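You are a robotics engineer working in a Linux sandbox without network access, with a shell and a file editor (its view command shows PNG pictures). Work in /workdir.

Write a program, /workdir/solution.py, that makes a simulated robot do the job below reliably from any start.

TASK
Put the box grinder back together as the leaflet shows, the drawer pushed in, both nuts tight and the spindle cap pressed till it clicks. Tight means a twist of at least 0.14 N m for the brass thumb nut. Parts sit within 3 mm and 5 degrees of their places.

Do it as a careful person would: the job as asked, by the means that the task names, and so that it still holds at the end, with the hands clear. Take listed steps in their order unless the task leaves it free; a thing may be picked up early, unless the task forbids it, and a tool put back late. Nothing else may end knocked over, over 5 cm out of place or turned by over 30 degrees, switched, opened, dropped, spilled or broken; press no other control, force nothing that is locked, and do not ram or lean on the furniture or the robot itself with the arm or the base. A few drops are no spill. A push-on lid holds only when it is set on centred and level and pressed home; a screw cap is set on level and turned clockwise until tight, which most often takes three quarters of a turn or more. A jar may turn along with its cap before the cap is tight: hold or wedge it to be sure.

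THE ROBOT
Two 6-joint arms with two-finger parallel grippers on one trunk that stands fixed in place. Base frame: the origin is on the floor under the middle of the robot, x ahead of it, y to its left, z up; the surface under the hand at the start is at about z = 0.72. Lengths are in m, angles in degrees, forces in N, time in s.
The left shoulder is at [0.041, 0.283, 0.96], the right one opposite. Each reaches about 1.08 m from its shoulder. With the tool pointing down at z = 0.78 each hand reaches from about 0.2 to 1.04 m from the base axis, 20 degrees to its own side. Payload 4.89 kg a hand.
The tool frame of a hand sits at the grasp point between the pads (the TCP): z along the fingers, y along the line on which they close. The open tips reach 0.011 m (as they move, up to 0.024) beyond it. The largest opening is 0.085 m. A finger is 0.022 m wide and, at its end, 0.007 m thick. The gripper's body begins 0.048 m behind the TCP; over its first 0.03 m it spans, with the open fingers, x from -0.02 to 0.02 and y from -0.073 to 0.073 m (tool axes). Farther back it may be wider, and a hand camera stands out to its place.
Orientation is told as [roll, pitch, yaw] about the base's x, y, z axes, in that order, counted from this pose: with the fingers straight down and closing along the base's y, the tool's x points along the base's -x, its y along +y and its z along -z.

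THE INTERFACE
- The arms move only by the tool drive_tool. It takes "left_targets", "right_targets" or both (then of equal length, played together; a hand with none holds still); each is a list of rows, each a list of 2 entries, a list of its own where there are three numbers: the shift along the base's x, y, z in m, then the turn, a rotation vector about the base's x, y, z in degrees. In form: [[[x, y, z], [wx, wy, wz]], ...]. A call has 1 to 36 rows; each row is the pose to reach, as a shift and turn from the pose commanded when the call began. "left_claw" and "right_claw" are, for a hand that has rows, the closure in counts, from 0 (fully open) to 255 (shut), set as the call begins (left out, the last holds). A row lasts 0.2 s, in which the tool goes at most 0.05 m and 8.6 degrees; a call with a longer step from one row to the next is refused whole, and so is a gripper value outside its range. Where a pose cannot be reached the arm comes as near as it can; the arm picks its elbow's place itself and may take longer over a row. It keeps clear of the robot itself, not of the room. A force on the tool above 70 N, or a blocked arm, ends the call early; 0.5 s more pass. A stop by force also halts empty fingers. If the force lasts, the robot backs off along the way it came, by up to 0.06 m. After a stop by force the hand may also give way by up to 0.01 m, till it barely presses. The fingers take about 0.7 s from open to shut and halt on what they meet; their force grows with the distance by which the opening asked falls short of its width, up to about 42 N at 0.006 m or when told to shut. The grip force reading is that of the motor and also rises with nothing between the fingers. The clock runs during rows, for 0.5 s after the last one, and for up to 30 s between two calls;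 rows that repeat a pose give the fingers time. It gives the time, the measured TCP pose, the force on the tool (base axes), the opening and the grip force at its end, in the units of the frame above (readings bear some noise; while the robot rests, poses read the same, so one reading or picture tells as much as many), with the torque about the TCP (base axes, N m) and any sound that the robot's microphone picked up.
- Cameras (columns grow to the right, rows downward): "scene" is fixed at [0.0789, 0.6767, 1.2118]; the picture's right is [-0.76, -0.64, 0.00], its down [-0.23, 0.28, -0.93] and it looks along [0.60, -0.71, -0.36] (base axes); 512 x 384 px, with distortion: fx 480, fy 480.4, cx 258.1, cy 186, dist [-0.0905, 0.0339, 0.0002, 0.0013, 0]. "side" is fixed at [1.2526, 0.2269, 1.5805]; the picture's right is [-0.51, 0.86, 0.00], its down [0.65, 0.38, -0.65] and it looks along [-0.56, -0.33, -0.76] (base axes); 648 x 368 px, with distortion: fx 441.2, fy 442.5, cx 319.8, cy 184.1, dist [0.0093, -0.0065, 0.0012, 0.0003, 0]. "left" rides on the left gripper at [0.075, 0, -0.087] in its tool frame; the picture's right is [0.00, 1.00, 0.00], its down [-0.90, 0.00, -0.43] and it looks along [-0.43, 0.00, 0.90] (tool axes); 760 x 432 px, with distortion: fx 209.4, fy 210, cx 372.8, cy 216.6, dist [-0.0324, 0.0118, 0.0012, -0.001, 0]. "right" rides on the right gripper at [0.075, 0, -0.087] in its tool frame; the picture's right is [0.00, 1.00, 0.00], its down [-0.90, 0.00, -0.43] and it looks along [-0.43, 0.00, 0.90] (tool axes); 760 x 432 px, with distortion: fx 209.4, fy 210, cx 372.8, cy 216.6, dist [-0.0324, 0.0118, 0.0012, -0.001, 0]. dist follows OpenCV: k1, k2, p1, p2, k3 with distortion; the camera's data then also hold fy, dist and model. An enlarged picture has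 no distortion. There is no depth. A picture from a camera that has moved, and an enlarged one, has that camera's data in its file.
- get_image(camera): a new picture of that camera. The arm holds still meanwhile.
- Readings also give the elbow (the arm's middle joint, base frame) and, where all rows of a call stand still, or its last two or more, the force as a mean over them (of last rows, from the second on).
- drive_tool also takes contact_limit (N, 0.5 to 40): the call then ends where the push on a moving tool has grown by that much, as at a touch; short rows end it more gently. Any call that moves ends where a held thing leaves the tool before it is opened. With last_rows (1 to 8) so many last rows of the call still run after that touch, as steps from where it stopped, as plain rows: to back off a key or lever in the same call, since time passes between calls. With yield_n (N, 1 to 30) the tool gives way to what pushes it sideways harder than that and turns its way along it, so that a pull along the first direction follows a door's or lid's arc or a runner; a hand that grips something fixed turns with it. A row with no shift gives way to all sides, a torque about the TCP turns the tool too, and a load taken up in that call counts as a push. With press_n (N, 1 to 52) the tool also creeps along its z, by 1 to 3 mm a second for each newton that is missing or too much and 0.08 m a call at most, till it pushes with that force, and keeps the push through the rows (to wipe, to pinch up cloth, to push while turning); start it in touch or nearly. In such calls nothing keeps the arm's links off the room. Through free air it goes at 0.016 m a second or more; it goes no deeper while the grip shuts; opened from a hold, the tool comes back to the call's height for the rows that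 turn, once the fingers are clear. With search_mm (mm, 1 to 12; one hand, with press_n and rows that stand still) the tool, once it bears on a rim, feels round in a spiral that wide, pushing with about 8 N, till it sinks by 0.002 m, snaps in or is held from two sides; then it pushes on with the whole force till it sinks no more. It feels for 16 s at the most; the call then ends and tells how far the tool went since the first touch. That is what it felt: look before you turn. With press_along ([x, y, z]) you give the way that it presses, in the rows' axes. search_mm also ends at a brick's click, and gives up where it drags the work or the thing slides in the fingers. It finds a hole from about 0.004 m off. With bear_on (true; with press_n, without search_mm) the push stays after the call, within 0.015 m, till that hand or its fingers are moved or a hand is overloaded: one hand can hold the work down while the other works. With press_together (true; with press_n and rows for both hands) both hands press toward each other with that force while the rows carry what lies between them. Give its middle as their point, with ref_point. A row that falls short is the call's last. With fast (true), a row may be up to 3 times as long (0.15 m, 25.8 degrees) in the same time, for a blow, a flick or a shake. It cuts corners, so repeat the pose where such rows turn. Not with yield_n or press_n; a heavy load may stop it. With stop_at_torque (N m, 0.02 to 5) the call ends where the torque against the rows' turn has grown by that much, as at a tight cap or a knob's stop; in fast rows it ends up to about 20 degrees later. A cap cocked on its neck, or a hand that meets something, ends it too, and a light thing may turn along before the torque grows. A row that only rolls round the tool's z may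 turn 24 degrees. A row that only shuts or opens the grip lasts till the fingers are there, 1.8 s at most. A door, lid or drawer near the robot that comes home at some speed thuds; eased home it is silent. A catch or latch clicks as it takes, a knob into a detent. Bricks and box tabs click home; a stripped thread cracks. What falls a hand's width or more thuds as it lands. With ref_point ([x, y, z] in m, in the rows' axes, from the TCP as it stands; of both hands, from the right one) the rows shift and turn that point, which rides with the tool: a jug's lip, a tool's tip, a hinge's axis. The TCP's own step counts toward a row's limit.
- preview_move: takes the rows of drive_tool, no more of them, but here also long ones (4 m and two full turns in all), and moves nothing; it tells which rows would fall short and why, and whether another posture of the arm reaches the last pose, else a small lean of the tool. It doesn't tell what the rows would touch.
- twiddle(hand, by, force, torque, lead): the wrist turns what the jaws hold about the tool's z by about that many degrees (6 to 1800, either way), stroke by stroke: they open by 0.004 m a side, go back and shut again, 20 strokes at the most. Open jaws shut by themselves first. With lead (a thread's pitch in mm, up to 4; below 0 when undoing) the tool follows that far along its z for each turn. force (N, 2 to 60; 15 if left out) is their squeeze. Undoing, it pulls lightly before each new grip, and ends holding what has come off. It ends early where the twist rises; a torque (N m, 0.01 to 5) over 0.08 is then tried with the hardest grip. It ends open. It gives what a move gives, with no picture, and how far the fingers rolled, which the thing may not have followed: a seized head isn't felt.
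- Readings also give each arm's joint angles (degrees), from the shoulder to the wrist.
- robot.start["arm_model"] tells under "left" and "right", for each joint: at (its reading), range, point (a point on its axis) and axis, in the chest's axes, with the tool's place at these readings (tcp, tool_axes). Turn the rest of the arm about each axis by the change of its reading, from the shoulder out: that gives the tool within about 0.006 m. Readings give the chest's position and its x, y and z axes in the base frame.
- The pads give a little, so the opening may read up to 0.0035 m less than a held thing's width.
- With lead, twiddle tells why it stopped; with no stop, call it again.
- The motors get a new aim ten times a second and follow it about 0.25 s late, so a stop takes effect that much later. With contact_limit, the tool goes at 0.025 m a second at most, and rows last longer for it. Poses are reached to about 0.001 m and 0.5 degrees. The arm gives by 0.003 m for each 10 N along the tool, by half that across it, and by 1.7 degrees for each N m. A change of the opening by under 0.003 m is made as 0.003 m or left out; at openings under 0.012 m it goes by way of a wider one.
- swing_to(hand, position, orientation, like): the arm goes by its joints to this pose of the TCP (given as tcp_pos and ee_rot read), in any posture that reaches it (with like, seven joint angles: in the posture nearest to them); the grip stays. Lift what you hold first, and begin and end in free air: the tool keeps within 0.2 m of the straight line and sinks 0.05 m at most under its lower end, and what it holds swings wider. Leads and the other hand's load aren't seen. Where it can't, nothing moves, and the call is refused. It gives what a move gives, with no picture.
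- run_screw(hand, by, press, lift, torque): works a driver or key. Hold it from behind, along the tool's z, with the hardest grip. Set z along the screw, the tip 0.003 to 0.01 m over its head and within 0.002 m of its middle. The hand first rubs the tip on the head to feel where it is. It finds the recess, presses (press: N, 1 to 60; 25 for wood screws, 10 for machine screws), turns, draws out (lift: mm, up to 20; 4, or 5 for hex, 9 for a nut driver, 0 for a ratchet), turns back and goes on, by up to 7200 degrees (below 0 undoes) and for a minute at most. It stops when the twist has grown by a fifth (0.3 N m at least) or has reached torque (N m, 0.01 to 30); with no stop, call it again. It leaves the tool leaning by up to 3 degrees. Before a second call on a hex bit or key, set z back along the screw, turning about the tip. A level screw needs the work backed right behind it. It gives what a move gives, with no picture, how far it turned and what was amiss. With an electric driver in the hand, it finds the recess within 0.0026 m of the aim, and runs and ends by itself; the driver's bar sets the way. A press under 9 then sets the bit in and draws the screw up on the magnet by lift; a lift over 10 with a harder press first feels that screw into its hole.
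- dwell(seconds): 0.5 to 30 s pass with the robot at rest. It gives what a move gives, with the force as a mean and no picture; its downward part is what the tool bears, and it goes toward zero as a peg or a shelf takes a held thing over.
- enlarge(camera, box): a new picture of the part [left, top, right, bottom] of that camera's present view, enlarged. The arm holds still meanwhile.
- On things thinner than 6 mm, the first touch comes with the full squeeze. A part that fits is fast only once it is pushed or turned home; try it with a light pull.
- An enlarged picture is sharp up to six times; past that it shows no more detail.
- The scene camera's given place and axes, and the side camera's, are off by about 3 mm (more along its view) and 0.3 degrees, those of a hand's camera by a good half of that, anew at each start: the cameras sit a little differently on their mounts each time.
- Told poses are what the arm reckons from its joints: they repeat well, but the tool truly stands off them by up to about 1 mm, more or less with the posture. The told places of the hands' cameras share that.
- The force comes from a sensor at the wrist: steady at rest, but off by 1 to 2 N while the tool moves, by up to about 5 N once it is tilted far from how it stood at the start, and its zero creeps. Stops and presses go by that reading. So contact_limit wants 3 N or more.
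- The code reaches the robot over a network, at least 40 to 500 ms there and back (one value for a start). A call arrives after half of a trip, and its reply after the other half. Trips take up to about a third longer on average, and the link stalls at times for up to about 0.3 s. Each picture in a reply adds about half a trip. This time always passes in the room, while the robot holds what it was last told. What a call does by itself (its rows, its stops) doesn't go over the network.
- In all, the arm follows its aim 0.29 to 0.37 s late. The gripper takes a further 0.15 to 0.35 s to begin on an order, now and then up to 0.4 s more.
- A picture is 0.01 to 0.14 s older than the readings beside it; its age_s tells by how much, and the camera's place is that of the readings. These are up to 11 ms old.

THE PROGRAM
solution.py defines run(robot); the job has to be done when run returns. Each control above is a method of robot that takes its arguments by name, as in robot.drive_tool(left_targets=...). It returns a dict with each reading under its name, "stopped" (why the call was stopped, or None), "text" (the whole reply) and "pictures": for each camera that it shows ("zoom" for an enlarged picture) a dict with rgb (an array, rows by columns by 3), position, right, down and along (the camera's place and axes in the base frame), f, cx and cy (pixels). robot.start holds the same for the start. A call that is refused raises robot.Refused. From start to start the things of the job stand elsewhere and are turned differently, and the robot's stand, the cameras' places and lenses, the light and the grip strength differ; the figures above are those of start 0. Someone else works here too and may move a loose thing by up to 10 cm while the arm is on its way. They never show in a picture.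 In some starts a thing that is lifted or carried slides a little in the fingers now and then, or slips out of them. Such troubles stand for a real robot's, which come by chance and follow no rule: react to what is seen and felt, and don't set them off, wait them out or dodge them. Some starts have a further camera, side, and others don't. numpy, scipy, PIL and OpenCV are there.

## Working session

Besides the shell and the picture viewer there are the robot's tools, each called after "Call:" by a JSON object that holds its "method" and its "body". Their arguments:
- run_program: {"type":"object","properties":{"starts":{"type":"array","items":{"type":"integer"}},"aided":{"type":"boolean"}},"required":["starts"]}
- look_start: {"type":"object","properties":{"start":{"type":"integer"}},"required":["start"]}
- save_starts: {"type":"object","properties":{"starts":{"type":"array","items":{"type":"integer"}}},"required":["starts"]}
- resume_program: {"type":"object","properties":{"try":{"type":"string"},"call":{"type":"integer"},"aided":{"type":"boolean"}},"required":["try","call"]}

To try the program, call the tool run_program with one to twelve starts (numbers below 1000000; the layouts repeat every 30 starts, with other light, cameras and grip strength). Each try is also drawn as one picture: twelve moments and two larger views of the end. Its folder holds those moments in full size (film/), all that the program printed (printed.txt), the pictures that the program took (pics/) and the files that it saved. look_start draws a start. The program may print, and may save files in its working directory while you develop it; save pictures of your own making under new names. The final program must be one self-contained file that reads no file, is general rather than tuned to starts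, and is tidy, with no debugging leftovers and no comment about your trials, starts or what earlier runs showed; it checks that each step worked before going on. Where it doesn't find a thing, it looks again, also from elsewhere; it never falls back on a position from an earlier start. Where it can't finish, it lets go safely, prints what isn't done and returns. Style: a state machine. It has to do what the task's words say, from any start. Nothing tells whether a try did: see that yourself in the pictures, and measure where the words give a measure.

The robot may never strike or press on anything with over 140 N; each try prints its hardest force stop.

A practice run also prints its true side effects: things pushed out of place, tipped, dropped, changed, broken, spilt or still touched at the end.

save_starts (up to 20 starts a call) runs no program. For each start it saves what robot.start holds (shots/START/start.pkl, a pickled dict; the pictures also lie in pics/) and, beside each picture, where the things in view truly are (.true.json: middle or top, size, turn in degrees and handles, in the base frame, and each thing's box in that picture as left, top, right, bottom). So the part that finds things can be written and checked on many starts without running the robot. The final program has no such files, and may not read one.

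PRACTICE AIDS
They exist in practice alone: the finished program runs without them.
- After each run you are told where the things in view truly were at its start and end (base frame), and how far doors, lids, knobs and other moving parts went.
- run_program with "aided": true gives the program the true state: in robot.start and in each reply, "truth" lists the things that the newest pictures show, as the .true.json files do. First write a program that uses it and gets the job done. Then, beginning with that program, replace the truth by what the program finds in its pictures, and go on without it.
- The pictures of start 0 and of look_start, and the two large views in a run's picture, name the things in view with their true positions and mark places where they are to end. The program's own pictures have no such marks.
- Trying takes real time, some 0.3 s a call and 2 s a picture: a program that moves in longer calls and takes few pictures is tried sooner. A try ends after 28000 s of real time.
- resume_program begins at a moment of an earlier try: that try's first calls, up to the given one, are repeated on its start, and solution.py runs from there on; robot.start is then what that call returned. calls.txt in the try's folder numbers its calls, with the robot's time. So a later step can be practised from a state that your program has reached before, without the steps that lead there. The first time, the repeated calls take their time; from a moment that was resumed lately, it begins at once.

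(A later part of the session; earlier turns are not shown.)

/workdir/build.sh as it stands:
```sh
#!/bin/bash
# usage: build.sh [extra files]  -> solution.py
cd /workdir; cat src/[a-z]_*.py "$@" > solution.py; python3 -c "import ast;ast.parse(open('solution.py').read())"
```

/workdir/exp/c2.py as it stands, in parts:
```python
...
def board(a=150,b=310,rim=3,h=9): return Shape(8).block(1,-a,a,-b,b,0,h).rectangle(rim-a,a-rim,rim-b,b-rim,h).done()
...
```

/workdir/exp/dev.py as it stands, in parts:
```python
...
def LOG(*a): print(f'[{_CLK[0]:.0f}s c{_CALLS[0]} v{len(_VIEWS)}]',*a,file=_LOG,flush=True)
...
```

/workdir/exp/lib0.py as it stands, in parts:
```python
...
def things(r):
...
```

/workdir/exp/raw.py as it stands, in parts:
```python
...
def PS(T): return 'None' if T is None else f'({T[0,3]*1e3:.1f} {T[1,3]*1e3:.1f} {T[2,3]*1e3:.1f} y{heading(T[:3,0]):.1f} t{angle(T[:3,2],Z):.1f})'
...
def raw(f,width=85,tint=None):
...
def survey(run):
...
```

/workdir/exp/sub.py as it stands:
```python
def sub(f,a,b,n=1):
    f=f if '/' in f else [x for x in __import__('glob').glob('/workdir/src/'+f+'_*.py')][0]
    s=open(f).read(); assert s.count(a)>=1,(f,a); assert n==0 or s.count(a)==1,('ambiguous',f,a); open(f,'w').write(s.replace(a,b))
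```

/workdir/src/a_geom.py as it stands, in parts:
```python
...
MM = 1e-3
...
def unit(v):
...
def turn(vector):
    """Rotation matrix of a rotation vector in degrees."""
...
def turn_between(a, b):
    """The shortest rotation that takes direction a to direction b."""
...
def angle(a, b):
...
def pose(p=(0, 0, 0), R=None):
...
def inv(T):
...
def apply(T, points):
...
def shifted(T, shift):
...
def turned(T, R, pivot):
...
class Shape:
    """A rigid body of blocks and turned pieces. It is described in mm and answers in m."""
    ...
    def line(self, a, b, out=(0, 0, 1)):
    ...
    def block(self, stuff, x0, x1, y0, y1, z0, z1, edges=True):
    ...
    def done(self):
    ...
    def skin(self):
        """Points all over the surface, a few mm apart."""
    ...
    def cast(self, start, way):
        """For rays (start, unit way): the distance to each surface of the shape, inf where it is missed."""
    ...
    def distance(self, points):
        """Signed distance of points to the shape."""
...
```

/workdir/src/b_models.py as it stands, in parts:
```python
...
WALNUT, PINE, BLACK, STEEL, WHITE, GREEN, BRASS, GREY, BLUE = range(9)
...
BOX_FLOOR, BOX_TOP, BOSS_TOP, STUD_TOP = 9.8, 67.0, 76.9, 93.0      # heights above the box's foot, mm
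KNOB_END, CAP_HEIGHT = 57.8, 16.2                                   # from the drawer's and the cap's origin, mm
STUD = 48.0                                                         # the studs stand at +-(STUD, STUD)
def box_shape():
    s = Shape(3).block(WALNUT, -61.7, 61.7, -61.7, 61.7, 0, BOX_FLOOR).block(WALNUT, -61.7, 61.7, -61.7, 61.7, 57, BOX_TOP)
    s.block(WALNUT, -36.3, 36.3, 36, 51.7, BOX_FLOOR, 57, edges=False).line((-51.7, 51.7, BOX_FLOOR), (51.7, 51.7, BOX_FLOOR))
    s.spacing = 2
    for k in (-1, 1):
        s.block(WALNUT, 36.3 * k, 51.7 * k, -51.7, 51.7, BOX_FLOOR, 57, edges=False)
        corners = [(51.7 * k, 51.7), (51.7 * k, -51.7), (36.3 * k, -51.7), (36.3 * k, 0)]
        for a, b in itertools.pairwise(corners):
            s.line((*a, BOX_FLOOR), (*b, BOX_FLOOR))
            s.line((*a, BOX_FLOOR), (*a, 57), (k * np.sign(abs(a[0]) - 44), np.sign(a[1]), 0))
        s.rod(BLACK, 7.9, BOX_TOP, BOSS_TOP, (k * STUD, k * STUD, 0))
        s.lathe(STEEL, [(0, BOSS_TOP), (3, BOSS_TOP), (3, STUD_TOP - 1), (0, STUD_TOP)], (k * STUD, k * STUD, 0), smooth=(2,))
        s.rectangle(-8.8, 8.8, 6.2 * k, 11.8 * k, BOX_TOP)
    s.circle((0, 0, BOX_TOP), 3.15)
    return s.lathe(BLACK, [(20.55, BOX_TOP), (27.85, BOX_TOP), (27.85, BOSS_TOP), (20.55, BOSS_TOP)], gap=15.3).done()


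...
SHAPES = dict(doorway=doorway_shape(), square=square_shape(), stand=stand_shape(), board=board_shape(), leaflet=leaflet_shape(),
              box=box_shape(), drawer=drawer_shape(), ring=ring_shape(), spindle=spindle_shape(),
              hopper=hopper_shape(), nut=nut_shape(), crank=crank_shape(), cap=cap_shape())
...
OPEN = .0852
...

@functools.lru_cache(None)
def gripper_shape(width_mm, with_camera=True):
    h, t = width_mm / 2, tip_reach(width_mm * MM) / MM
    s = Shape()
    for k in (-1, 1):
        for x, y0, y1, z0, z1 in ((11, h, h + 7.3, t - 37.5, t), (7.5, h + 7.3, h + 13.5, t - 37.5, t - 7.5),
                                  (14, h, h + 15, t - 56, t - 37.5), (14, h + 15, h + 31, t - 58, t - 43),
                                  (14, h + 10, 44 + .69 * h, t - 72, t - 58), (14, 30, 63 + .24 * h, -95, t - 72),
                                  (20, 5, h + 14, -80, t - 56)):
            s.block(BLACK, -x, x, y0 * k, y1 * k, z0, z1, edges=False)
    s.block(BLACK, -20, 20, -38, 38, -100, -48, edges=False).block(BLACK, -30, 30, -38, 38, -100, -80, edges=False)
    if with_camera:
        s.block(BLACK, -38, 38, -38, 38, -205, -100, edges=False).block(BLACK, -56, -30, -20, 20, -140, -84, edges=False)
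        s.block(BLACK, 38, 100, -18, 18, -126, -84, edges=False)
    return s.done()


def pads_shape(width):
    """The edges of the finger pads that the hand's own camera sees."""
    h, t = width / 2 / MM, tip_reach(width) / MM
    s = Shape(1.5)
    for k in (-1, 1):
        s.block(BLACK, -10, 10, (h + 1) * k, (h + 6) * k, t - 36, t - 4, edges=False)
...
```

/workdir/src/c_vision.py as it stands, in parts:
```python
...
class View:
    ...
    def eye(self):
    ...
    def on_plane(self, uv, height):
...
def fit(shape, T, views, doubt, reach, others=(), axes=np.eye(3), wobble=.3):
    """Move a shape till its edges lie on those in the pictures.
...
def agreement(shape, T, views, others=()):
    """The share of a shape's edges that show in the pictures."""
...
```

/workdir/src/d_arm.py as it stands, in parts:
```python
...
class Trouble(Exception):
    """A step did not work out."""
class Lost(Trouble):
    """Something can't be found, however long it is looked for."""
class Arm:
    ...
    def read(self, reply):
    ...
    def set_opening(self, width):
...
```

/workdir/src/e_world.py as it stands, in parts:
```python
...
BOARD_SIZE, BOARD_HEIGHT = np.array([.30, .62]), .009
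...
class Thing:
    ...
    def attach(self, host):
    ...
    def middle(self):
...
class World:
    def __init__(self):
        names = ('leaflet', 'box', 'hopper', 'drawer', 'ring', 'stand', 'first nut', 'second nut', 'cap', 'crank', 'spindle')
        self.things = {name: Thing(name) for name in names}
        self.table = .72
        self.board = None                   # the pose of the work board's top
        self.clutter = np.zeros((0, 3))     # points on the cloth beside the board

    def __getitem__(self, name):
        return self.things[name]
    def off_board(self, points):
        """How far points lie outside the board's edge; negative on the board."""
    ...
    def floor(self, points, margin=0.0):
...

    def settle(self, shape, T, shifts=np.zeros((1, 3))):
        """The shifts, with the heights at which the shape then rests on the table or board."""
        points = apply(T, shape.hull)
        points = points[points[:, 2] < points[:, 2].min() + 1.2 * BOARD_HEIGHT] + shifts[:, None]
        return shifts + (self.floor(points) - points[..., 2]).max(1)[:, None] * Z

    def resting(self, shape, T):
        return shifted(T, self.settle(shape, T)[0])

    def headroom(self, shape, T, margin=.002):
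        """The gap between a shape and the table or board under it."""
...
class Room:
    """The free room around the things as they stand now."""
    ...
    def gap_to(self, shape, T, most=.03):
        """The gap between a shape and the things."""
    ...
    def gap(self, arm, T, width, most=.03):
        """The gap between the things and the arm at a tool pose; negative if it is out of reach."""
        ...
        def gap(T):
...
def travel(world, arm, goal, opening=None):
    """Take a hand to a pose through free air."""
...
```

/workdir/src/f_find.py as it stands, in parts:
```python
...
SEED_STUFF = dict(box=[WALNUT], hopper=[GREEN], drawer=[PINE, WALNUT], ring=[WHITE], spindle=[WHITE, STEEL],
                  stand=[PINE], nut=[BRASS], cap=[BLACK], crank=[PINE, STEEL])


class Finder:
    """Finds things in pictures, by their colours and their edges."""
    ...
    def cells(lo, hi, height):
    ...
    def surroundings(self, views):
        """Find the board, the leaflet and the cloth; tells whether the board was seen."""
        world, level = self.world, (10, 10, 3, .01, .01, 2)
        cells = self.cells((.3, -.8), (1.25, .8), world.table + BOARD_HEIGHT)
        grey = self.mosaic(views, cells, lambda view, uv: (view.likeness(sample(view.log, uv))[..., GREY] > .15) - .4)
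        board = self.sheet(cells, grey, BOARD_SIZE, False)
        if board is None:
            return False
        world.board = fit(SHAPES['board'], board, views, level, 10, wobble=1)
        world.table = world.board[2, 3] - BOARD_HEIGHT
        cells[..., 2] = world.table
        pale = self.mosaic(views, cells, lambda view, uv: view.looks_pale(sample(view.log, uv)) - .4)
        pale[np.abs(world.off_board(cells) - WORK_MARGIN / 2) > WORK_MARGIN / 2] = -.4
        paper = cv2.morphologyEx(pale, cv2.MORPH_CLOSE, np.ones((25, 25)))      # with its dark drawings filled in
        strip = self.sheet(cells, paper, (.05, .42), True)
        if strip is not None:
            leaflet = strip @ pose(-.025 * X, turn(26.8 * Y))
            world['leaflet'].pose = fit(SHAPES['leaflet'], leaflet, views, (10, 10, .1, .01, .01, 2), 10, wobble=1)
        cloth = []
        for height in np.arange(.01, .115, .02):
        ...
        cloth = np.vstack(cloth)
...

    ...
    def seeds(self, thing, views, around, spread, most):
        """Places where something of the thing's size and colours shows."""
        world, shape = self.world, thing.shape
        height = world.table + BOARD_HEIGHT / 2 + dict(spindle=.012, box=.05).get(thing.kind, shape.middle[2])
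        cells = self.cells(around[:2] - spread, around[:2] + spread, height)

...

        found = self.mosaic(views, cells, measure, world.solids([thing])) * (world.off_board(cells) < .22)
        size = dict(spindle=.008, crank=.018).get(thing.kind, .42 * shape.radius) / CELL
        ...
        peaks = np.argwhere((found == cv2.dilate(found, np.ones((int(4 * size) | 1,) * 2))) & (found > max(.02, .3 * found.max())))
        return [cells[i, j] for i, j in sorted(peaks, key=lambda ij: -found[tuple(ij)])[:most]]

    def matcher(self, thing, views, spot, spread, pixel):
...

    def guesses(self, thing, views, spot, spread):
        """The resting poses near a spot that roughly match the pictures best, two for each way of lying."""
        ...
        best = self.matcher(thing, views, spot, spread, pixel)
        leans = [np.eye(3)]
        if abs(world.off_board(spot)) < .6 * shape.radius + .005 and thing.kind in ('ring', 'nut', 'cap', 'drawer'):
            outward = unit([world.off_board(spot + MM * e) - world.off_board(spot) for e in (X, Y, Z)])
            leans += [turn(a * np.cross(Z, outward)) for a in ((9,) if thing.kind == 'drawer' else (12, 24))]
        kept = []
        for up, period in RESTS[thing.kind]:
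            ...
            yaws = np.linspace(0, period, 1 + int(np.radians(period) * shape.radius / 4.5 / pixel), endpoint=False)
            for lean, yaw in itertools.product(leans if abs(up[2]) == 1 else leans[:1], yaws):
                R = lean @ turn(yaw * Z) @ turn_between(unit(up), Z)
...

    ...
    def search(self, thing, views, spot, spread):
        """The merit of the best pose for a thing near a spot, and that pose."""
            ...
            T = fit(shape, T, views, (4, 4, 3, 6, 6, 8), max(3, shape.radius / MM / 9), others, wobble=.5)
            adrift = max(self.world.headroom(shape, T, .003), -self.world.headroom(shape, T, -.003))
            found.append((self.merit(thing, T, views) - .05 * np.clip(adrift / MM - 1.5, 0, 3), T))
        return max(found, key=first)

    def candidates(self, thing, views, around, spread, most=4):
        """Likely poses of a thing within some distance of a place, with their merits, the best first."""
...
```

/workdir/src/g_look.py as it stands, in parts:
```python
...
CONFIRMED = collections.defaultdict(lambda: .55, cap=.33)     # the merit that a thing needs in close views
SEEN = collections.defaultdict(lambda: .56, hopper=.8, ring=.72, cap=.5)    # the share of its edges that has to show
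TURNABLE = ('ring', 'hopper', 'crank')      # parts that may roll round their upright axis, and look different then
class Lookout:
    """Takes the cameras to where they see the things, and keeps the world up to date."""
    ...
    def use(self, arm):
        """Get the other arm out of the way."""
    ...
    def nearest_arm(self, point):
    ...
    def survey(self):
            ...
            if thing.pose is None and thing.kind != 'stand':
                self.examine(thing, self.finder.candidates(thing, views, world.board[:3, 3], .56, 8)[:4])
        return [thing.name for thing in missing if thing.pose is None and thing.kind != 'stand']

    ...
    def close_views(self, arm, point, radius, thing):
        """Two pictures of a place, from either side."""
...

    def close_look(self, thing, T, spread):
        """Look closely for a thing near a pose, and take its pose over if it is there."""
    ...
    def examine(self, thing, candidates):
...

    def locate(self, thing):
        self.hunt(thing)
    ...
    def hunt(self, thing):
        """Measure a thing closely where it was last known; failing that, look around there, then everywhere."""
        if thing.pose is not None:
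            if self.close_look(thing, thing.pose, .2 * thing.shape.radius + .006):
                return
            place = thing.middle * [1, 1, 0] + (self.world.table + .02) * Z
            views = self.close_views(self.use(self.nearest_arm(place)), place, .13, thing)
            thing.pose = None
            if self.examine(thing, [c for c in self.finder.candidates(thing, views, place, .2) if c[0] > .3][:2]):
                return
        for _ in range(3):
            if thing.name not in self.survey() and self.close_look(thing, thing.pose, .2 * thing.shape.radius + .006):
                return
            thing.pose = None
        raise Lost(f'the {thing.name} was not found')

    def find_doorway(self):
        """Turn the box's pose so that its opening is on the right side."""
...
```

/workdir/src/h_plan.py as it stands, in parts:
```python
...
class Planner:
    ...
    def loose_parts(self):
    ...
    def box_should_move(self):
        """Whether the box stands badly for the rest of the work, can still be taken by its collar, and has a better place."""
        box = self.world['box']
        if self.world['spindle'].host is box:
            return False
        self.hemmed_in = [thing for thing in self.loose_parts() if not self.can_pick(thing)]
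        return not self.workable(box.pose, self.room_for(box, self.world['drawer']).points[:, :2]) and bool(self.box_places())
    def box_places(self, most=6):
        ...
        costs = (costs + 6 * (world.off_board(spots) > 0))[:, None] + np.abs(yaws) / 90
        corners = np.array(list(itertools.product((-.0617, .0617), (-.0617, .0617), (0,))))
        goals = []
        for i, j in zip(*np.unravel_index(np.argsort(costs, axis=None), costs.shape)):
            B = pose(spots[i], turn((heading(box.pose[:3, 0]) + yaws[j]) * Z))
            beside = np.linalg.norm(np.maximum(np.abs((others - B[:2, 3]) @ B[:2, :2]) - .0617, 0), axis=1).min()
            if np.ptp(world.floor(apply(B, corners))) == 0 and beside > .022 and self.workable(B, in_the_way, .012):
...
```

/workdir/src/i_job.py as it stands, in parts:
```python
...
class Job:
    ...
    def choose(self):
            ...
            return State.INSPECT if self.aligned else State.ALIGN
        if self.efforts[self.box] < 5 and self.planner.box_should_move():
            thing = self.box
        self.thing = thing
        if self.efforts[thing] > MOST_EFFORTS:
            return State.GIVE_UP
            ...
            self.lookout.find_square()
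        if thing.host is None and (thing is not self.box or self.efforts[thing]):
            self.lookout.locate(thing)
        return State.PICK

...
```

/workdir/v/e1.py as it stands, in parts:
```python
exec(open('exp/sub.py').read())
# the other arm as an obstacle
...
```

View /workdir/v/ov.png

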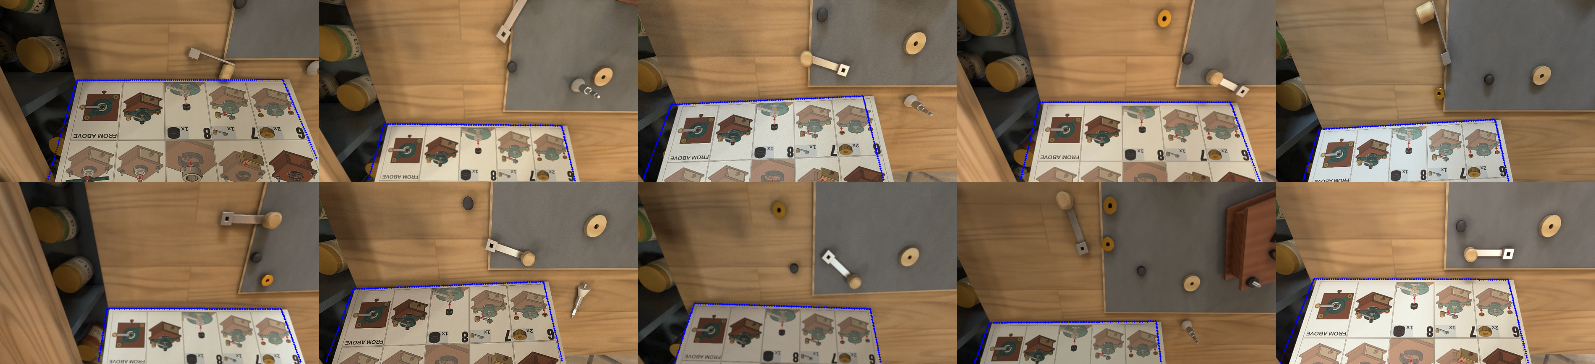

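```bash
cd /workdir && python - <<'E'
exec(open('exp/sub.py').read())
sub('f',"""            leaflet = strip @ pose(-.025 * X, turn(26.8 * Y))
            world['leaflet'].pose = fit(SHAPES['leaflet'], leaflet, views, (10, 10, .1, .01, .01, 2), 10, wobble=1)
""","""            leaflet = world['leaflet']
            guesses = [strip @ pose((-.025, y, 0), turn(26.8 * Y)) for y in (-.02, -.01, 0, .01, .02)]
            fits = [fit(leaflet.shape, T, views, (10, 10, .1, .01, .01, 2), 10, wobble=1) for T in guesses]
            leaflet.pose = max(fits, key=lambda T: agreement(leaflet.shape, T, views))
""")
E
cat > v/lf2.py <<'E'
exec(open('/workdir/exp/raw.py').read())
for s in range(120,130):
    V=survey(f'033_start{s}'); W=World(); F=Finder(W); F.surroundings(V); L=W['leaflet']; print(s,PS(inv(W.board)@L.pose),round(agreement(L.shape,L.pose,V),2))
V=survey('033_start126'); W=World(); F=Finder(W); F.surroundings(V); L=W['leaflet']; t=W['spindle']
for a,b in ((168,171),(179,181),(188,190),(192,194),(198,200),(206,209)):
    vs=[raw(f'/workdir/runs/033_start126/pics/{i}_zoom.png',tint=V[-1].tint) for i in (a,b)]
    spot=np.mean([v.on_plane(v.size/2.,.73) for v in vs],0)
    m,T=F.search(t,vs,spot,.03); print(a,spot*1e3,round(m,2),PS(T),L.shape.distance(apply(inv(L.pose)@T,t.shape.hull)).min()*1e3,agreement(t.shape,T,vs))
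E
python v/lf2.py
```

```text
120 (185.9 -388.6 -9.0 y0.2 t26.8) 0.62
121 (187.4 -366.4 -9.0 y-0.1 t26.8) 0.79
122 (179.8 -390.7 -9.0 y2.4 t26.8) 0.81
123 (186.3 -379.0 -9.0 y0.1 t26.8) 0.67
124 (184.2 -399.6 -9.0 y3.1 t26.8) 0.86
125 (186.1 -401.9 -9.0 y-2.1 t26.8) 0.78
126 (186.0 -401.3 -9.0 y2.2 t26.8) 0.77
127 (175.8 -389.8 -9.0 y-4.1 t26.8) 0.8
128 (178.7 -382.7 -9.0 y0.9 t26.8) 0.87
129 (173.6 -371.6 -9.0 y-0.1 t26.8) 0.73
168 [ 951.69 -371.63  730.  ] 0.31 (961.4 -371.3 720.9 y2.4 t5.3) -18.73648715224218 0.42860305089854384
179 [ 965.16 -371.97  730.  ] -1.0 (965.2 -372.0 686.8 y0.0 t0.0) -14.718915521727657 0.04926635090643359
188 [ 975.33 -554.12  730.  ] 0.04 (989.3 -528.0 721.9 y-2.0 t1.8) -33.10423331679199 0.28707123224656494
192 [ 984.23 -485.27  730.  ] 0.18 (984.4 -485.1 720.8 y-3.7 t3.5) -30.377740045937298 0.45392417913874084
198 [ 986.09 -477.21  730.  ] -1.0 (986.1 -477.2 686.8 y0.0 t0.0) -29.58913516521144 0.4202594298540827
206 [1007.88 -452.31  730.  ] -1.0 (1007.9 -452.3 686.8 y0.0 t0.0) -42.91906623109231 0.20322824827193617
```

```bash
cd /workdir && cat > v/lf3.py <<'E'
exec(open('/workdir/exp/raw.py').read())
def mk(h):
    s = Shape(4).block(WHITE, 0, 70, -h, h, 0, 297, edges=False)
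    for a, b in itertools.pairwise([(0, -h, 297), (0, -h, 0), (0, h, 0), (0, h, 297)]): s.line(a, b, -X)
    return s.done()
for s in (120,121,123,126,129):
    V=survey(f'033_start{s}'); W=World(); F=Finder(W); F.surroundings(V); L=W['leaflet']; out=[]
    for h in (206,210,213,216,219,222):
        sh=mk(h); r=[(agreement(sh,T,V),T) for T in (fit(sh,L.pose@pose(y*Y),V,(10,10,.1,.01,2,2),8,wobble=1) for y in (-.008,0,.008))]
        a,T=max(r,key=first); out.append(f'{h}:{a:.2f} y{T[1,3]*1e3:.0f} t{angle(T[:3,2],Z):.1f}')
    print(s,out)
E
python v/lf3.py
```

```text
120 ['206:0.72 y-356 t29.9', '210:0.68 y-359 t28.9', '213:0.68 y-353 t29.9', '216:0.69 y-356 t29.7', '219:0.69 y-359 t29.8', '222:0.68 y-362 t29.7']
121 ['206:0.83 y-397 t29.7', '210:0.88 y-401 t29.8', '213:0.82 y-404 t29.7', '216:0.82 y-407 t29.8', '219:0.82 y-410 t29.8', '222:0.81 y-413 t29.8']
123 ['206:0.66 y-344 t30.3', '210:0.67 y-348 t30.2', '213:0.63 y-358 t27.9', '216:0.60 y-355 t30.4', '219:0.60 y-358 t30.3', '222:0.60 y-361 t30.3']
126 ['206:0.90 y-463 t29.7', '210:0.89 y-459 t29.7', '213:0.80 y-472 t29.4', '216:0.82 y-465 t29.5', '219:0.83 y-467 t29.6', '222:0.83 y-470 t29.6']
129 ['206:0.87 y-438 t30.1', '210:0.92 y-442 t29.9', '213:0.82 y-445 t29.8', '216:0.81 y-448 t29.8', '219:0.81 y-451 t29.8', '222:0.81 y-454 t29.8']
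```

```bash
cd /workdir && cp -r src src_033 && python - <<'E'
exec(open('exp/sub.py').read())
sub('f',"turn(26.8 * Y)","turn(30 * Y)")
sub('e','''    def settle(self, shape, T, shifts=np.zeros((1, 3))):
        """The shifts, with the heights at which the shape then rests on the table or board."""
        points = apply(T, shape.hull)
        points = points[points[:, 2] < points[:, 2].min() + 1.2 * BOARD_HEIGHT] + shifts[:, None]
        return shifts + (self.floor(points) - points[..., 2]).max(1)[:, None] * Z
''','''    def over_box(self, point):
        B = self['box'].pose
        return B is not None and point[2] > B[2, 3] + BOX_TOP * MM and np.abs(apply(inv(B), point)[:2]).max() < BOX_SIDE * MM

    def relief(self, points):
        """The heights, under these points, of the box with the parts that are in place on it."""
        box = self['box']
        built = [t for t in self.things.values() if t.done]
        if built != self.built:
            sky = np.mgrid[-70:71, -70:71, 200:201].reshape(3, -1).T * MM
            solids = [(box.shape, pose())] + [(t.shape, t.placing) for t in built]
            depths = np.hstack([shape.cast(apply(inv(T), sky), 0 * sky - T[2, :3]) for shape, T in solids])
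            self.built, self.heights = built, np.maximum(sky[:, 2] - depths.min(1), 0).reshape(141, 141)
        cell = np.clip(apply(inv(box.pose), points) / MM + 70.5, 0, 140).astype(int)
        return box.pose[2, 3] + self.heights[cell[..., 0], cell[..., 1]]

    def settle(self, shape, T, shifts=np.zeros((1, 3))):
        """The shifts, with the heights at which the shape then rests on the table, the board or the box."""
        if self.over_box(apply(T, shape.middle)):
            ground, points = self.relief, apply(T, shape.skin[::len(shape.skin) // 300 + 1])
        else:
            ground, points = self.floor, apply(T, shape.hull)
            points = points[points[:, 2] < points[:, 2].min() + 1.2 * BOARD_HEIGHT]
        points = points + shifts[:, None]
        return shifts + (ground(points) - points[..., 2]).max(1)[:, None] * Z
''')
sub('e','''        self.clutter = np.zeros((0, 3))     # points on the cloth beside the board
''','''        self.clutter = np.zeros((0, 3))     # points on the cloth beside the board
        self.built = self.heights = None    # the parts on the box when its heights were last mapped, and that map
''')
sub('b','''KNOB_END, CAP_HEIGHT''','''BOX_SIDE = 61.7                                                     # from its axis, mm
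KNOB_END, CAP_HEIGHT''')
sub('b','''    s = Shape(3).block(WALNUT, -61.7, 61.7, -61.7, 61.7, 0, BOX_FLOOR).block(WALNUT, -61.7, 61.7, -61.7, 61.7, 57, BOX_TOP)
''','''    plan = (-BOX_SIDE, BOX_SIDE) * 2
    s = Shape(3).block(WALNUT, *plan, 0, BOX_FLOOR).block(WALNUT, *plan, 57, BOX_TOP)
''')
sub('h','''        corners = np.array(list(itertools.product((-.0617, .0617), (-.0617, .0617), (0,))))
''','''        corners = np.array(list(itertools.product((-1, 1), (-1, 1), (0,)))) * BOX_SIDE * MM
''')
sub('h','''B[:2, :2]) - .0617, 0)''','''B[:2, :2]) - BOX_SIDE * MM, 0)''')
E
grep -n "61.7\|0617" src/*.py; cat exp/sub.py; grep -n "" runs/033_start124/calls.txt | sed -n 165,200p | tr '\n' ' '; ls runs/033_start124/pics/*_zoom.png | sed 's/.*\///; s/_zoom.png//' | tr '\n' ' '
```

```text
src/b_models.py:14:BOX_SIDE = 61.7                                                     # from its axis, mm
def sub(f,a,b,n=1):
    f=f if '/' in f else [x for x in __import__('glob').glob('/workdir/src/'+f+'_*.py')][0]
    s=open(f).read(); assert s.count(a)>=1,(f,a); assert n==0 or s.count(a)==1,('ambiguous',f,a); open(f,'w').write(s.replace(a,b))
165:165 356.0 s drive_tool 166:166 358.6 s drive_tool 167:167 360.4 s drive_tool 168:168 360.7 s enlarge 169:169 364.8 s drive_tool 170:170 365.1 s enlarge 171:171 366.9 s drive_tool 172:172 369.4 s drive_tool 173:173 371.0 s drive_tool 174:174 372.9 s drive_tool 175:175 375.3 s drive_tool 176:176 375.6 s enlarge 177:177 378.2 s drive_tool 178:178 378.6 s enlarge 179:179 382.4 s drive_tool 180:180 382.7 s enlarge 181:181 386.9 s drive_tool 182:182 387.3 s enlarge 183:183 391.9 s drive_tool 184:184 396.4 s drive_tool 185:185 396.7 s enlarge 186:186 399.7 s drive_tool 187:187 400.1 s enlarge 188:188 404.1 s drive_tool 189:189 404.5 s enlarge 190:190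 407.3 s drive_tool 191:191 407.6 s enlarge 192:192 411.8 s drive_tool 193:193 414.6 s drive_tool 194:194 415.0 s enlarge 195:195 415.5 s enlarge 196:196 418.3 s drive_tool 197:197 418.6 s enlarge 198:198 419.1 s enlarge 199:199 421.5 s drive_tool 200:200 421.9 s enlarge 001 002 004 005 008 009 011 012 015 016 018 019 022 023 027 030 035 037 041 044 046 049 051 054 056 063 065 068 069 077 080 087 093 095 102 105 107 109 112 114 116 118 122 124 126 132 134 137 138 155 156 158 159 163 165 168 173 175 177 179 181 186 188 190 192 194 200 202 209 211 213 215 219 221 223 225 228 229 232 233 235 236 238 239 241 242 244 245 249 252 255 258 260 262 264 267 270 271 273 274 276 277 279 280 282 283 285 286 290 294 297 299 303 305 308 309 311 312 314 315 317 318 320 321 324 325 328 330 334 336 339 341 344 348 
```

```bash
cd /workdir && python - <<'E'
exec(open('exp/sub.py').read())
s=open('src/e_world.py').read()
a=s.index("    def relief(self, points):"); b=s.index("    def resting(self")
s=s[:a]+'''    @functools.lru_cache(None)
    def relief(self, ceiling, built):
        """A map, mm by mm, of the highest surfaces under a ceiling, of the box and these parts on it."""
        starts = np.mgrid[-70:71, -70:71, :1].reshape(3, -1).T * MM + ceiling * Z
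        solids = [(SHAPES['box'], pose())] + [(t.shape, t.placing) for t in built]
        depths = np.hstack([shape.cast(apply(inv(T), starts), 0 * starts - T[2, :3]) for shape, T in solids])
        return np.maximum(ceiling - depths.min(1), 0).reshape(141, 141)

    def settle(self, shape, T, shifts=np.zeros((1, 3))):
        """The shifts, with the heights at which the shape then rests on the box, the board or the table."""
        if self.over_box(apply(T, shape.middle)):
            B, points = self['box'].pose, apply(T, shape.skin[::len(shape.skin) // 300 + 1]) + shifts[:, None]
            relief = self.relief(BOSS_TOP * MM + shape.radius, tuple(t for t in self.things.values() if t.done))
            cell = np.clip(apply(inv(B), points) / MM + 70.5, 0, 140).astype(int)
            ground = B[2, 3] + relief[cell[..., 0], cell[..., 1]]
        else:
            points = apply(T, shape.hull)
            points = points[points[:, 2] < points[:, 2].min() + 1.2 * BOARD_HEIGHT] + shifts[:, None]
            ground = self.floor(points)
        return shifts + (ground - points[..., 2]).max(1)[:, None] * Z

'''+s[b:]
s=s.replace('''        self.built = self.heights = None    # the parts on the box when its heights were last mapped, and that map
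''','')
open('src/e_world.py','w').write(s)

sub('f','''        """Places where something of the thing's size and colours shows."""
        world, shape = self.world, thing.shape
        height = world.table + BOARD_HEIGHT / 2 + dict(spindle=.012, box=.05).get(thing.kind, shape.middle[2])
''','''        """Places where something of the thing's size and colours shows, either on the box or beside it."""
        world, shape, perched = self.world, thing.shape, self.world.over_box(around)
        level = around[2] if perched else world.table + BOARD_HEIGHT / 2
        height = level + dict(spindle=.012, box=.05).get(thing.kind, shape.middle[2])
''')
sub('f','''measure, world.solids([thing])) * (world.off_board(cells) < .22)''','''measure, [] if perched else world.solids([thing])) * (world.off_board(cells) < .22)''')
sub('f','''        return [cells[i, j] for i, j in sorted(peaks, key=lambda ij: -found[tuple(ij)])[:most]]
''','''        places = [cells[i, j] for i, j in sorted(peaks, key=lambda ij: -found[tuple(ij)])]
        return [place for place in places if world.over_box(place) == perched][:most]
''')
sub('f','''    def guesses(self, thing, views, spot, spread):''','''    def leans(self, thing, up, spot):
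        """How a thing near a spot may be tilted: by the collar if it lies on the box, else by the board's edge."""
        world = self.world
        if world.over_box(spot):
            outward, angles = spot - world['box'].pose[:3, 3], (12, 24)
        else:
            outward = [world.off_board(spot + MM * e) - world.off_board(spot) for e in (X, Y, Z)]
            on_edge = abs(world.off_board(spot)) < .6 * thing.shape.radius + .005 and abs(up[2]) == 1
            angles = EDGE_LEANS.get(thing.kind, ()) if on_edge else ()
        return [turn(a * unit(np.cross(Z, outward))) for a in (0, *angles)]

    def guesses(self, thing, views, spot, spread):''')
sub('f','''        leans = [np.eye(3)]
        if abs(world.off_board(spot)) < .6 * shape.radius + .005 and thing.kind in ('ring', 'nut', 'cap', 'drawer'):
            outward = unit([world.off_board(spot + MM * e) - world.off_board(spot) for e in (X, Y, Z)])
            leans += [turn(a * np.cross(Z, outward)) for a in ((9,) if thing.kind == 'drawer' else (12, 24))]
''','')
sub('f','''itertools.product(leans if abs(up[2]) == 1 else leans[:1], yaws)''','''itertools.product(self.leans(thing, up, spot), yaws)''')
sub('f','''crank=[PINE, STEEL])
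''','''crank=[PINE, STEEL])
EDGE_LEANS = dict(drawer=(9,), ring=(12, 24), nut=(12, 24), cap=(12, 24))       # of parts that lie half on the board, degrees
''')
sub('f','''            adrift = max(self.world.headroom(shape, T, .003), -self.world.headroom(shape, T, -.003))
''','''            adrift = max(self.world.headroom(shape, T, .003), -self.world.headroom(shape, T, -.003))
            adrift = min(adrift, abs(self.world.settle(shape, T)[0, 2]))
''')

sub('g','''        """Measure a thing closely where it was last known; failing that, look around there, then everywhere."""
        if thing.pose is not None:
            if self.close_look(thing, thing.pose, .2 * thing.shape.radius + .006):
                return
            place = thing.middle * [1, 1, 0] + (self.world.table + .02) * Z
            views = self.close_views(self.use(self.nearest_arm(place)), place, .13, thing)
            thing.pose = None
            if self.examine(thing, [c for c in self.finder.candidates(thing, views, place, .2) if c[0] > .3][:2]):
                return
        for _ in range(3):
            if thing.name not in self.survey() and self.close_look(thing, thing.pose, .2 * thing.shape.radius + .006):
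                return
            thing.pose = None
        raise Lost(f'the {thing.name} was not found')
''','''        """Measure a thing closely where it was last known; failing that, look around there, then on the box and everywhere."""
        box = self.world['box']
        if thing.pose is not None:
            place = thing.middle * [1, 1, 0] + (self.world.table + .02) * Z
            if self.close_look(thing, thing.pose, .2 * thing.shape.radius + .006) or self.look_around(thing, place, .13):
                return
        for _ in range(3):
            if thing is not box and self.look_around(thing, apply(box.pose, (BOX_TOP + 2) * MM * Z), .09):
                return
            if thing.name not in self.survey() and self.close_look(thing, thing.pose, .2 * thing.shape.radius + .006):
                return
            thing.pose = None
        raise Lost(f'the {thing.name} was not found')
''')
sub('g','''    def locate(self, thing):''','''    def look_around(self, thing, place, radius):
        views = self.close_views(self.use(self.nearest_arm(place)), place, radius, thing)
        thing.pose = None
        return self.examine(thing, [c for c in self.finder.candidates(thing, views, place, 1.5 * radius) if c[0] > .3][:2])

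    def locate(self, thing):''')
sub('h','''        if self.world['spindle'].host is box:
            return False
''','''        if self.world['spindle'].host is box or any(self.world.over_box(thing.middle) for thing in self.loose_parts()):
            return False
''')
E
cd runs/033_start124/pics;  python /workdir/mont.py /workdir/v/m.png 4 400 {209,211,213,215,219,221,223,225}_zoom.png
```

```text
(no output)
```

View /workdir/v/m.png

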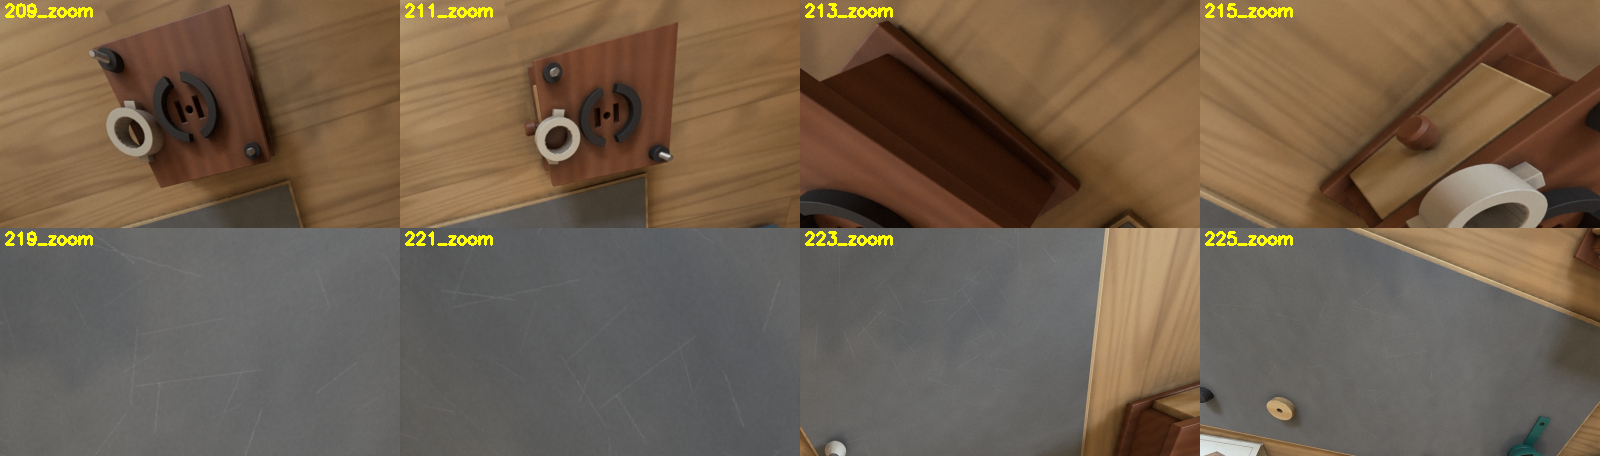

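```bash
cd /workdir && python - <<'E'
exec(open('exp/sub.py').read())
sub('i','''        if self.efforts[self.box] < 5 and self.planner.box_should_move():
            thing = self.box
        self.thing = thing
''','''        self.thing = thing
''')
sub('i','''        if thing.host is None and (thing is not self.box or self.efforts[thing]):
            self.lookout.locate(thing)
''','''        if thing.host is None:
            self.lookout.locate(thing)
        if self.efforts[self.box] < 5 and self.planner.box_should_move():
            self.thing = self.box
            self.lookout.locate(self.box)
''')
E
cat > v/pb.py <<'E'
exec(open('/workdir/exp/raw.py').read())
import time
V=survey('033_start124'); W=World(); F=Finder(W); F.surroundings(V)
vs=[raw(f'/workdir/runs/033_start124/pics/{i}_zoom.png',tint=V[0].tint) for i in (209,211)]
m,T=F.search(W['box'],vs,np.array([.566,.171,.766]),.02); W['box'].pose=T; print(m,PS(T))
for n in ('ring','spindle','first nut','cap','crank','hopper'):
    t0=time.time(); print(n,[(round(m,2),PS(T)) for m,T in F.candidates(W[n],vs,apply(W['box'].pose,.069*Z),.135)],round(time.time()-t0))
E
python v/pb.py
```

```text
0.8014369755360001 (562.2 169.7 720.4 y177.4 t0.4)
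ring [(np.float64(1.01), '(568.2 117.1 788.4 y163.4 t0.1)'), (np.float64(0.17), '(563.3 171.7 817.3 y-23.4 t176.9)'), (np.float64(-0.05), '(612.6 188.4 809.8 y150.2 t97.2)')] 13
spindle [(np.float64(0.38), '(586.2 100.7 795.0 y-62.5 t72.5)'), (np.float64(0.26), '(589.4 126.8 799.6 y-174.5 t98.5)'), (np.float64(0.16), '(582.5 107.6 818.6 y-153.3 t109.9)'), (np.float64(-0.07), '(639.5 232.3 770.7 y47.5 t71.2)')] 5
first nut [(np.float64(0.31), '(558.7 183.5 794.0 y82.7 t71.2)'), (np.float64(0.1), '(615.7 157.4 792.8 y-159.3 t58.5)'), (np.float64(0.1), '(607.5 209.1 810.8 y-81.2 t178.2)'), (np.float64(0.06), '(512.1 134.0 800.5 y112.2 t58.8)')] 8
cap [(np.float64(0.4), '(558.2 151.1 809.9 y-87.3 t110.3)'), (np.float64(0.32), '(566.2 181.5 810.4 y-81.2 t176.5)'), (np.float64(0.29), '(608.2 201.9 806.0 y83.8 t96.8)'), (np.float64(0.13), '(517.7 124.8 799.4 y-4.6 t28.7)')] 4
crank [(np.float64(0.16), '(620.8 182.7 825.8 y-86.4 t98.8)')] 6
hopper [(np.float64(0.03), '(569.6 169.8 803.0 y14.4 t13.3)')] 2
```

```bash
cd /workdir && python - <<'E'
exec(open('exp/sub.py').read())
s=open('src/g_look.py').read()
a=s.index("    def close_look(self"); b=s.index("    def find_doorway(self")
s=s[:a]+'''    def close_look(self, thing, T, spread=.2):
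        """Look closely for a thing, within some share of its size from a pose. Gives the merit that it has to spare, and its pose."""
        thing.pose, shape = T, thing.shape
        point, spread = thing.middle, spread * shape.radius + .006
        views = self.close_views(self.use(self.nearest_arm(point)), point, shape.radius + spread / 2 + .008, thing)
        merit, T = self.finder.search(thing, views, point, spread)
        if angle(T[:3, 2], Z) < 4 and abs(self.world.off_board(point)) > .3 * shape.radius:
            T = turned(T, turn_between(T[:3, 2], Z), point)
            T = fit(shape, T, views, (1, 1, 1, .2, .2, 2), 1.5, self.world.solids([thing]))
        return merit - CONFIRMED[thing.kind] + .03 * sum(other.host is thing for other in self.world.things.values()), T

    def examine(self, thing, candidates):
        """The best of close looks at some candidates; the first will do that leaves no doubt."""
        best = NO_SIGHTING
        for _, T in candidates:
            if best[0] <= NO_DOUBT:
                best = max(best, self.close_look(thing, T, .5), key=first)
        return best

    def look_around(self, thing, place, radius):
        views = self.close_views(self.use(self.nearest_arm(place)), place, radius, thing)
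        thing.pose = None
        return self.examine(thing, [c for c in self.finder.candidates(thing, views, place, 1.5 * radius) if c[0] > .3][:2])

    def sightings(self, thing):
        """Looks for a thing where it was last known, then around there, then by turns on the box and everywhere."""
        box = self.world['box']
        if thing.pose is not None:
            yield self.close_look(thing, thing.pose)
            yield self.look_around(thing, thing.middle * [1, 1, 0] + (self.world.table + .02) * Z, .13)
        for _ in range(3):
            if thing is not box:
                yield self.look_around(thing, apply(box.pose, (BOX_TOP + 2) * MM * Z), .09)
            thing.pose = None
            yield NO_SIGHTING if thing.name in self.survey() else self.close_look(thing, thing.pose)

    def locate(self, thing):
        """Find a thing and measure it. A doubtful sighting counts only when there is no better one anywhere."""
        best = NO_SIGHTING
        for stage, sighting in enumerate(self.sightings(thing)):
            best = max(best, sighting, key=first)
            if best[0] > NO_DOUBT * (stage < 3):
                break
        thing.pose = best[1]
        if thing.pose is None:
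            raise Lost(f'the {thing.name} was not found')
        if thing.kind == 'box':
            self.find_doorway()

'''+s[b:]
s=s.replace('''                self.examine(thing, self.finder.candidates(thing, views, world.board[:3, 3], .56, 8)[:4])
''','''                thing.pose = self.examine(thing, self.finder.candidates(thing, views, world.board[:3, 3], .56, 8)[:4])[1]
''')
s=s.replace('''SEEN = collections''','''NO_DOUBT, NO_SIGHTING = .15, (0, None)      # so much more merit than that ends a search
SEEN = collections''')
open('src/g_look.py','w').write(s)
E
grep -n "hunt\|close_look\|examine" src/*.py exp/dev.py exp/t_job.py
cat > exp/t_drop.py <<'E'
# dev only: let chosen parts fall over the box once, to practise finding them there
_rng=np.random.default_rng(); _left=None
_sb=Lookout.sight_box
def _drop(self,arm,R):
    global _left
    r=_sb(self,arm,R)
    if _left is None: _left=list(_rng.choice(DROPS,2,replace=False))
    t=arm.held
    if r and t.name in _left:
        _left.remove(t.name); box=self.world['box']; a=_rng.uniform(0,360); d=_rng.uniform(.03,.055)
        p=apply(box.pose,d*turn(a*Z)@X+.09*Z); room=Room(self.world)
        for h in np.arange(0,.2,.005):
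            T=shifted(arm.aim,p+h*Z-t.middle)
            if min(room.gap(arm,T,OPEN),room.gap_to(t.shape,T@t.placing))>.02: break
        travel(self.world,arm,T); LOG('DROP',t.name,PS(inv(box.pose)@t.pose)); print('DROP',t.name)
        t.attach(None); arm.held=None; arm.set_opening(OPEN); raise Trouble('dropped')
    return r
Lookout.sight_box=_drop
DROPS=['ring','spindle','first nut','second nut','crank','cap']
E
./build.sh exp/dev.py exp/t_job.py exp/t_drop.py; python exp/pl.py 028_start66 031_start90 2>&1 | tail -3; df -h /workdir | tail -1
```

```text
src/g_look.py:74:                thing.pose = self.examine(thing, self.finder.candidates(thing, views, world.board[:3, 3], .56, 8)[:4])[1]
src/g_look.py:111:    def close_look(self, thing, T, spread=.2):
src/g_look.py:122:    def examine(self, thing, candidates):
src/g_look.py:127:                best = max(best, self.close_look(thing, T, .5), key=first)
src/g_look.py:133:        return self.examine(thing, [c for c in self.finder.candidates(thing, views, place, 1.5 * radius) if c[0] > .3][:2])
src/g_look.py:139:            yield self.close_look(thing, thing.pose)
src/g_look.py:145:            yield NO_SIGHTING if thing.name in self.survey() else self.close_look(thing, thing.pose)
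028_start66 10s drawer:r tilt7 seat y0.33 | ring:l tilt25 seat y0.30 | spindle:r tilt16 rest y0.25 | spindle:r tilt37 seat y0.08 | first nut:r tilt2 seat y0.38 | second nut:r tilt4 seat y0.36 | cap:r tilt2 seat y0.46
031_start90 6s box:r tilt0 rest y0.07 | drawer:r tilt11 seat y0.37 | ring:l tilt17 seat y0.32 | first nut:r tilt2 seat y0.42 | second nut:r tilt2 seat y0.37 | crank:r tilt19 rest y0.48 | crank:l tilt45 rest y0.13
/dev/vda        252G  2.6G   79G   4% /
```

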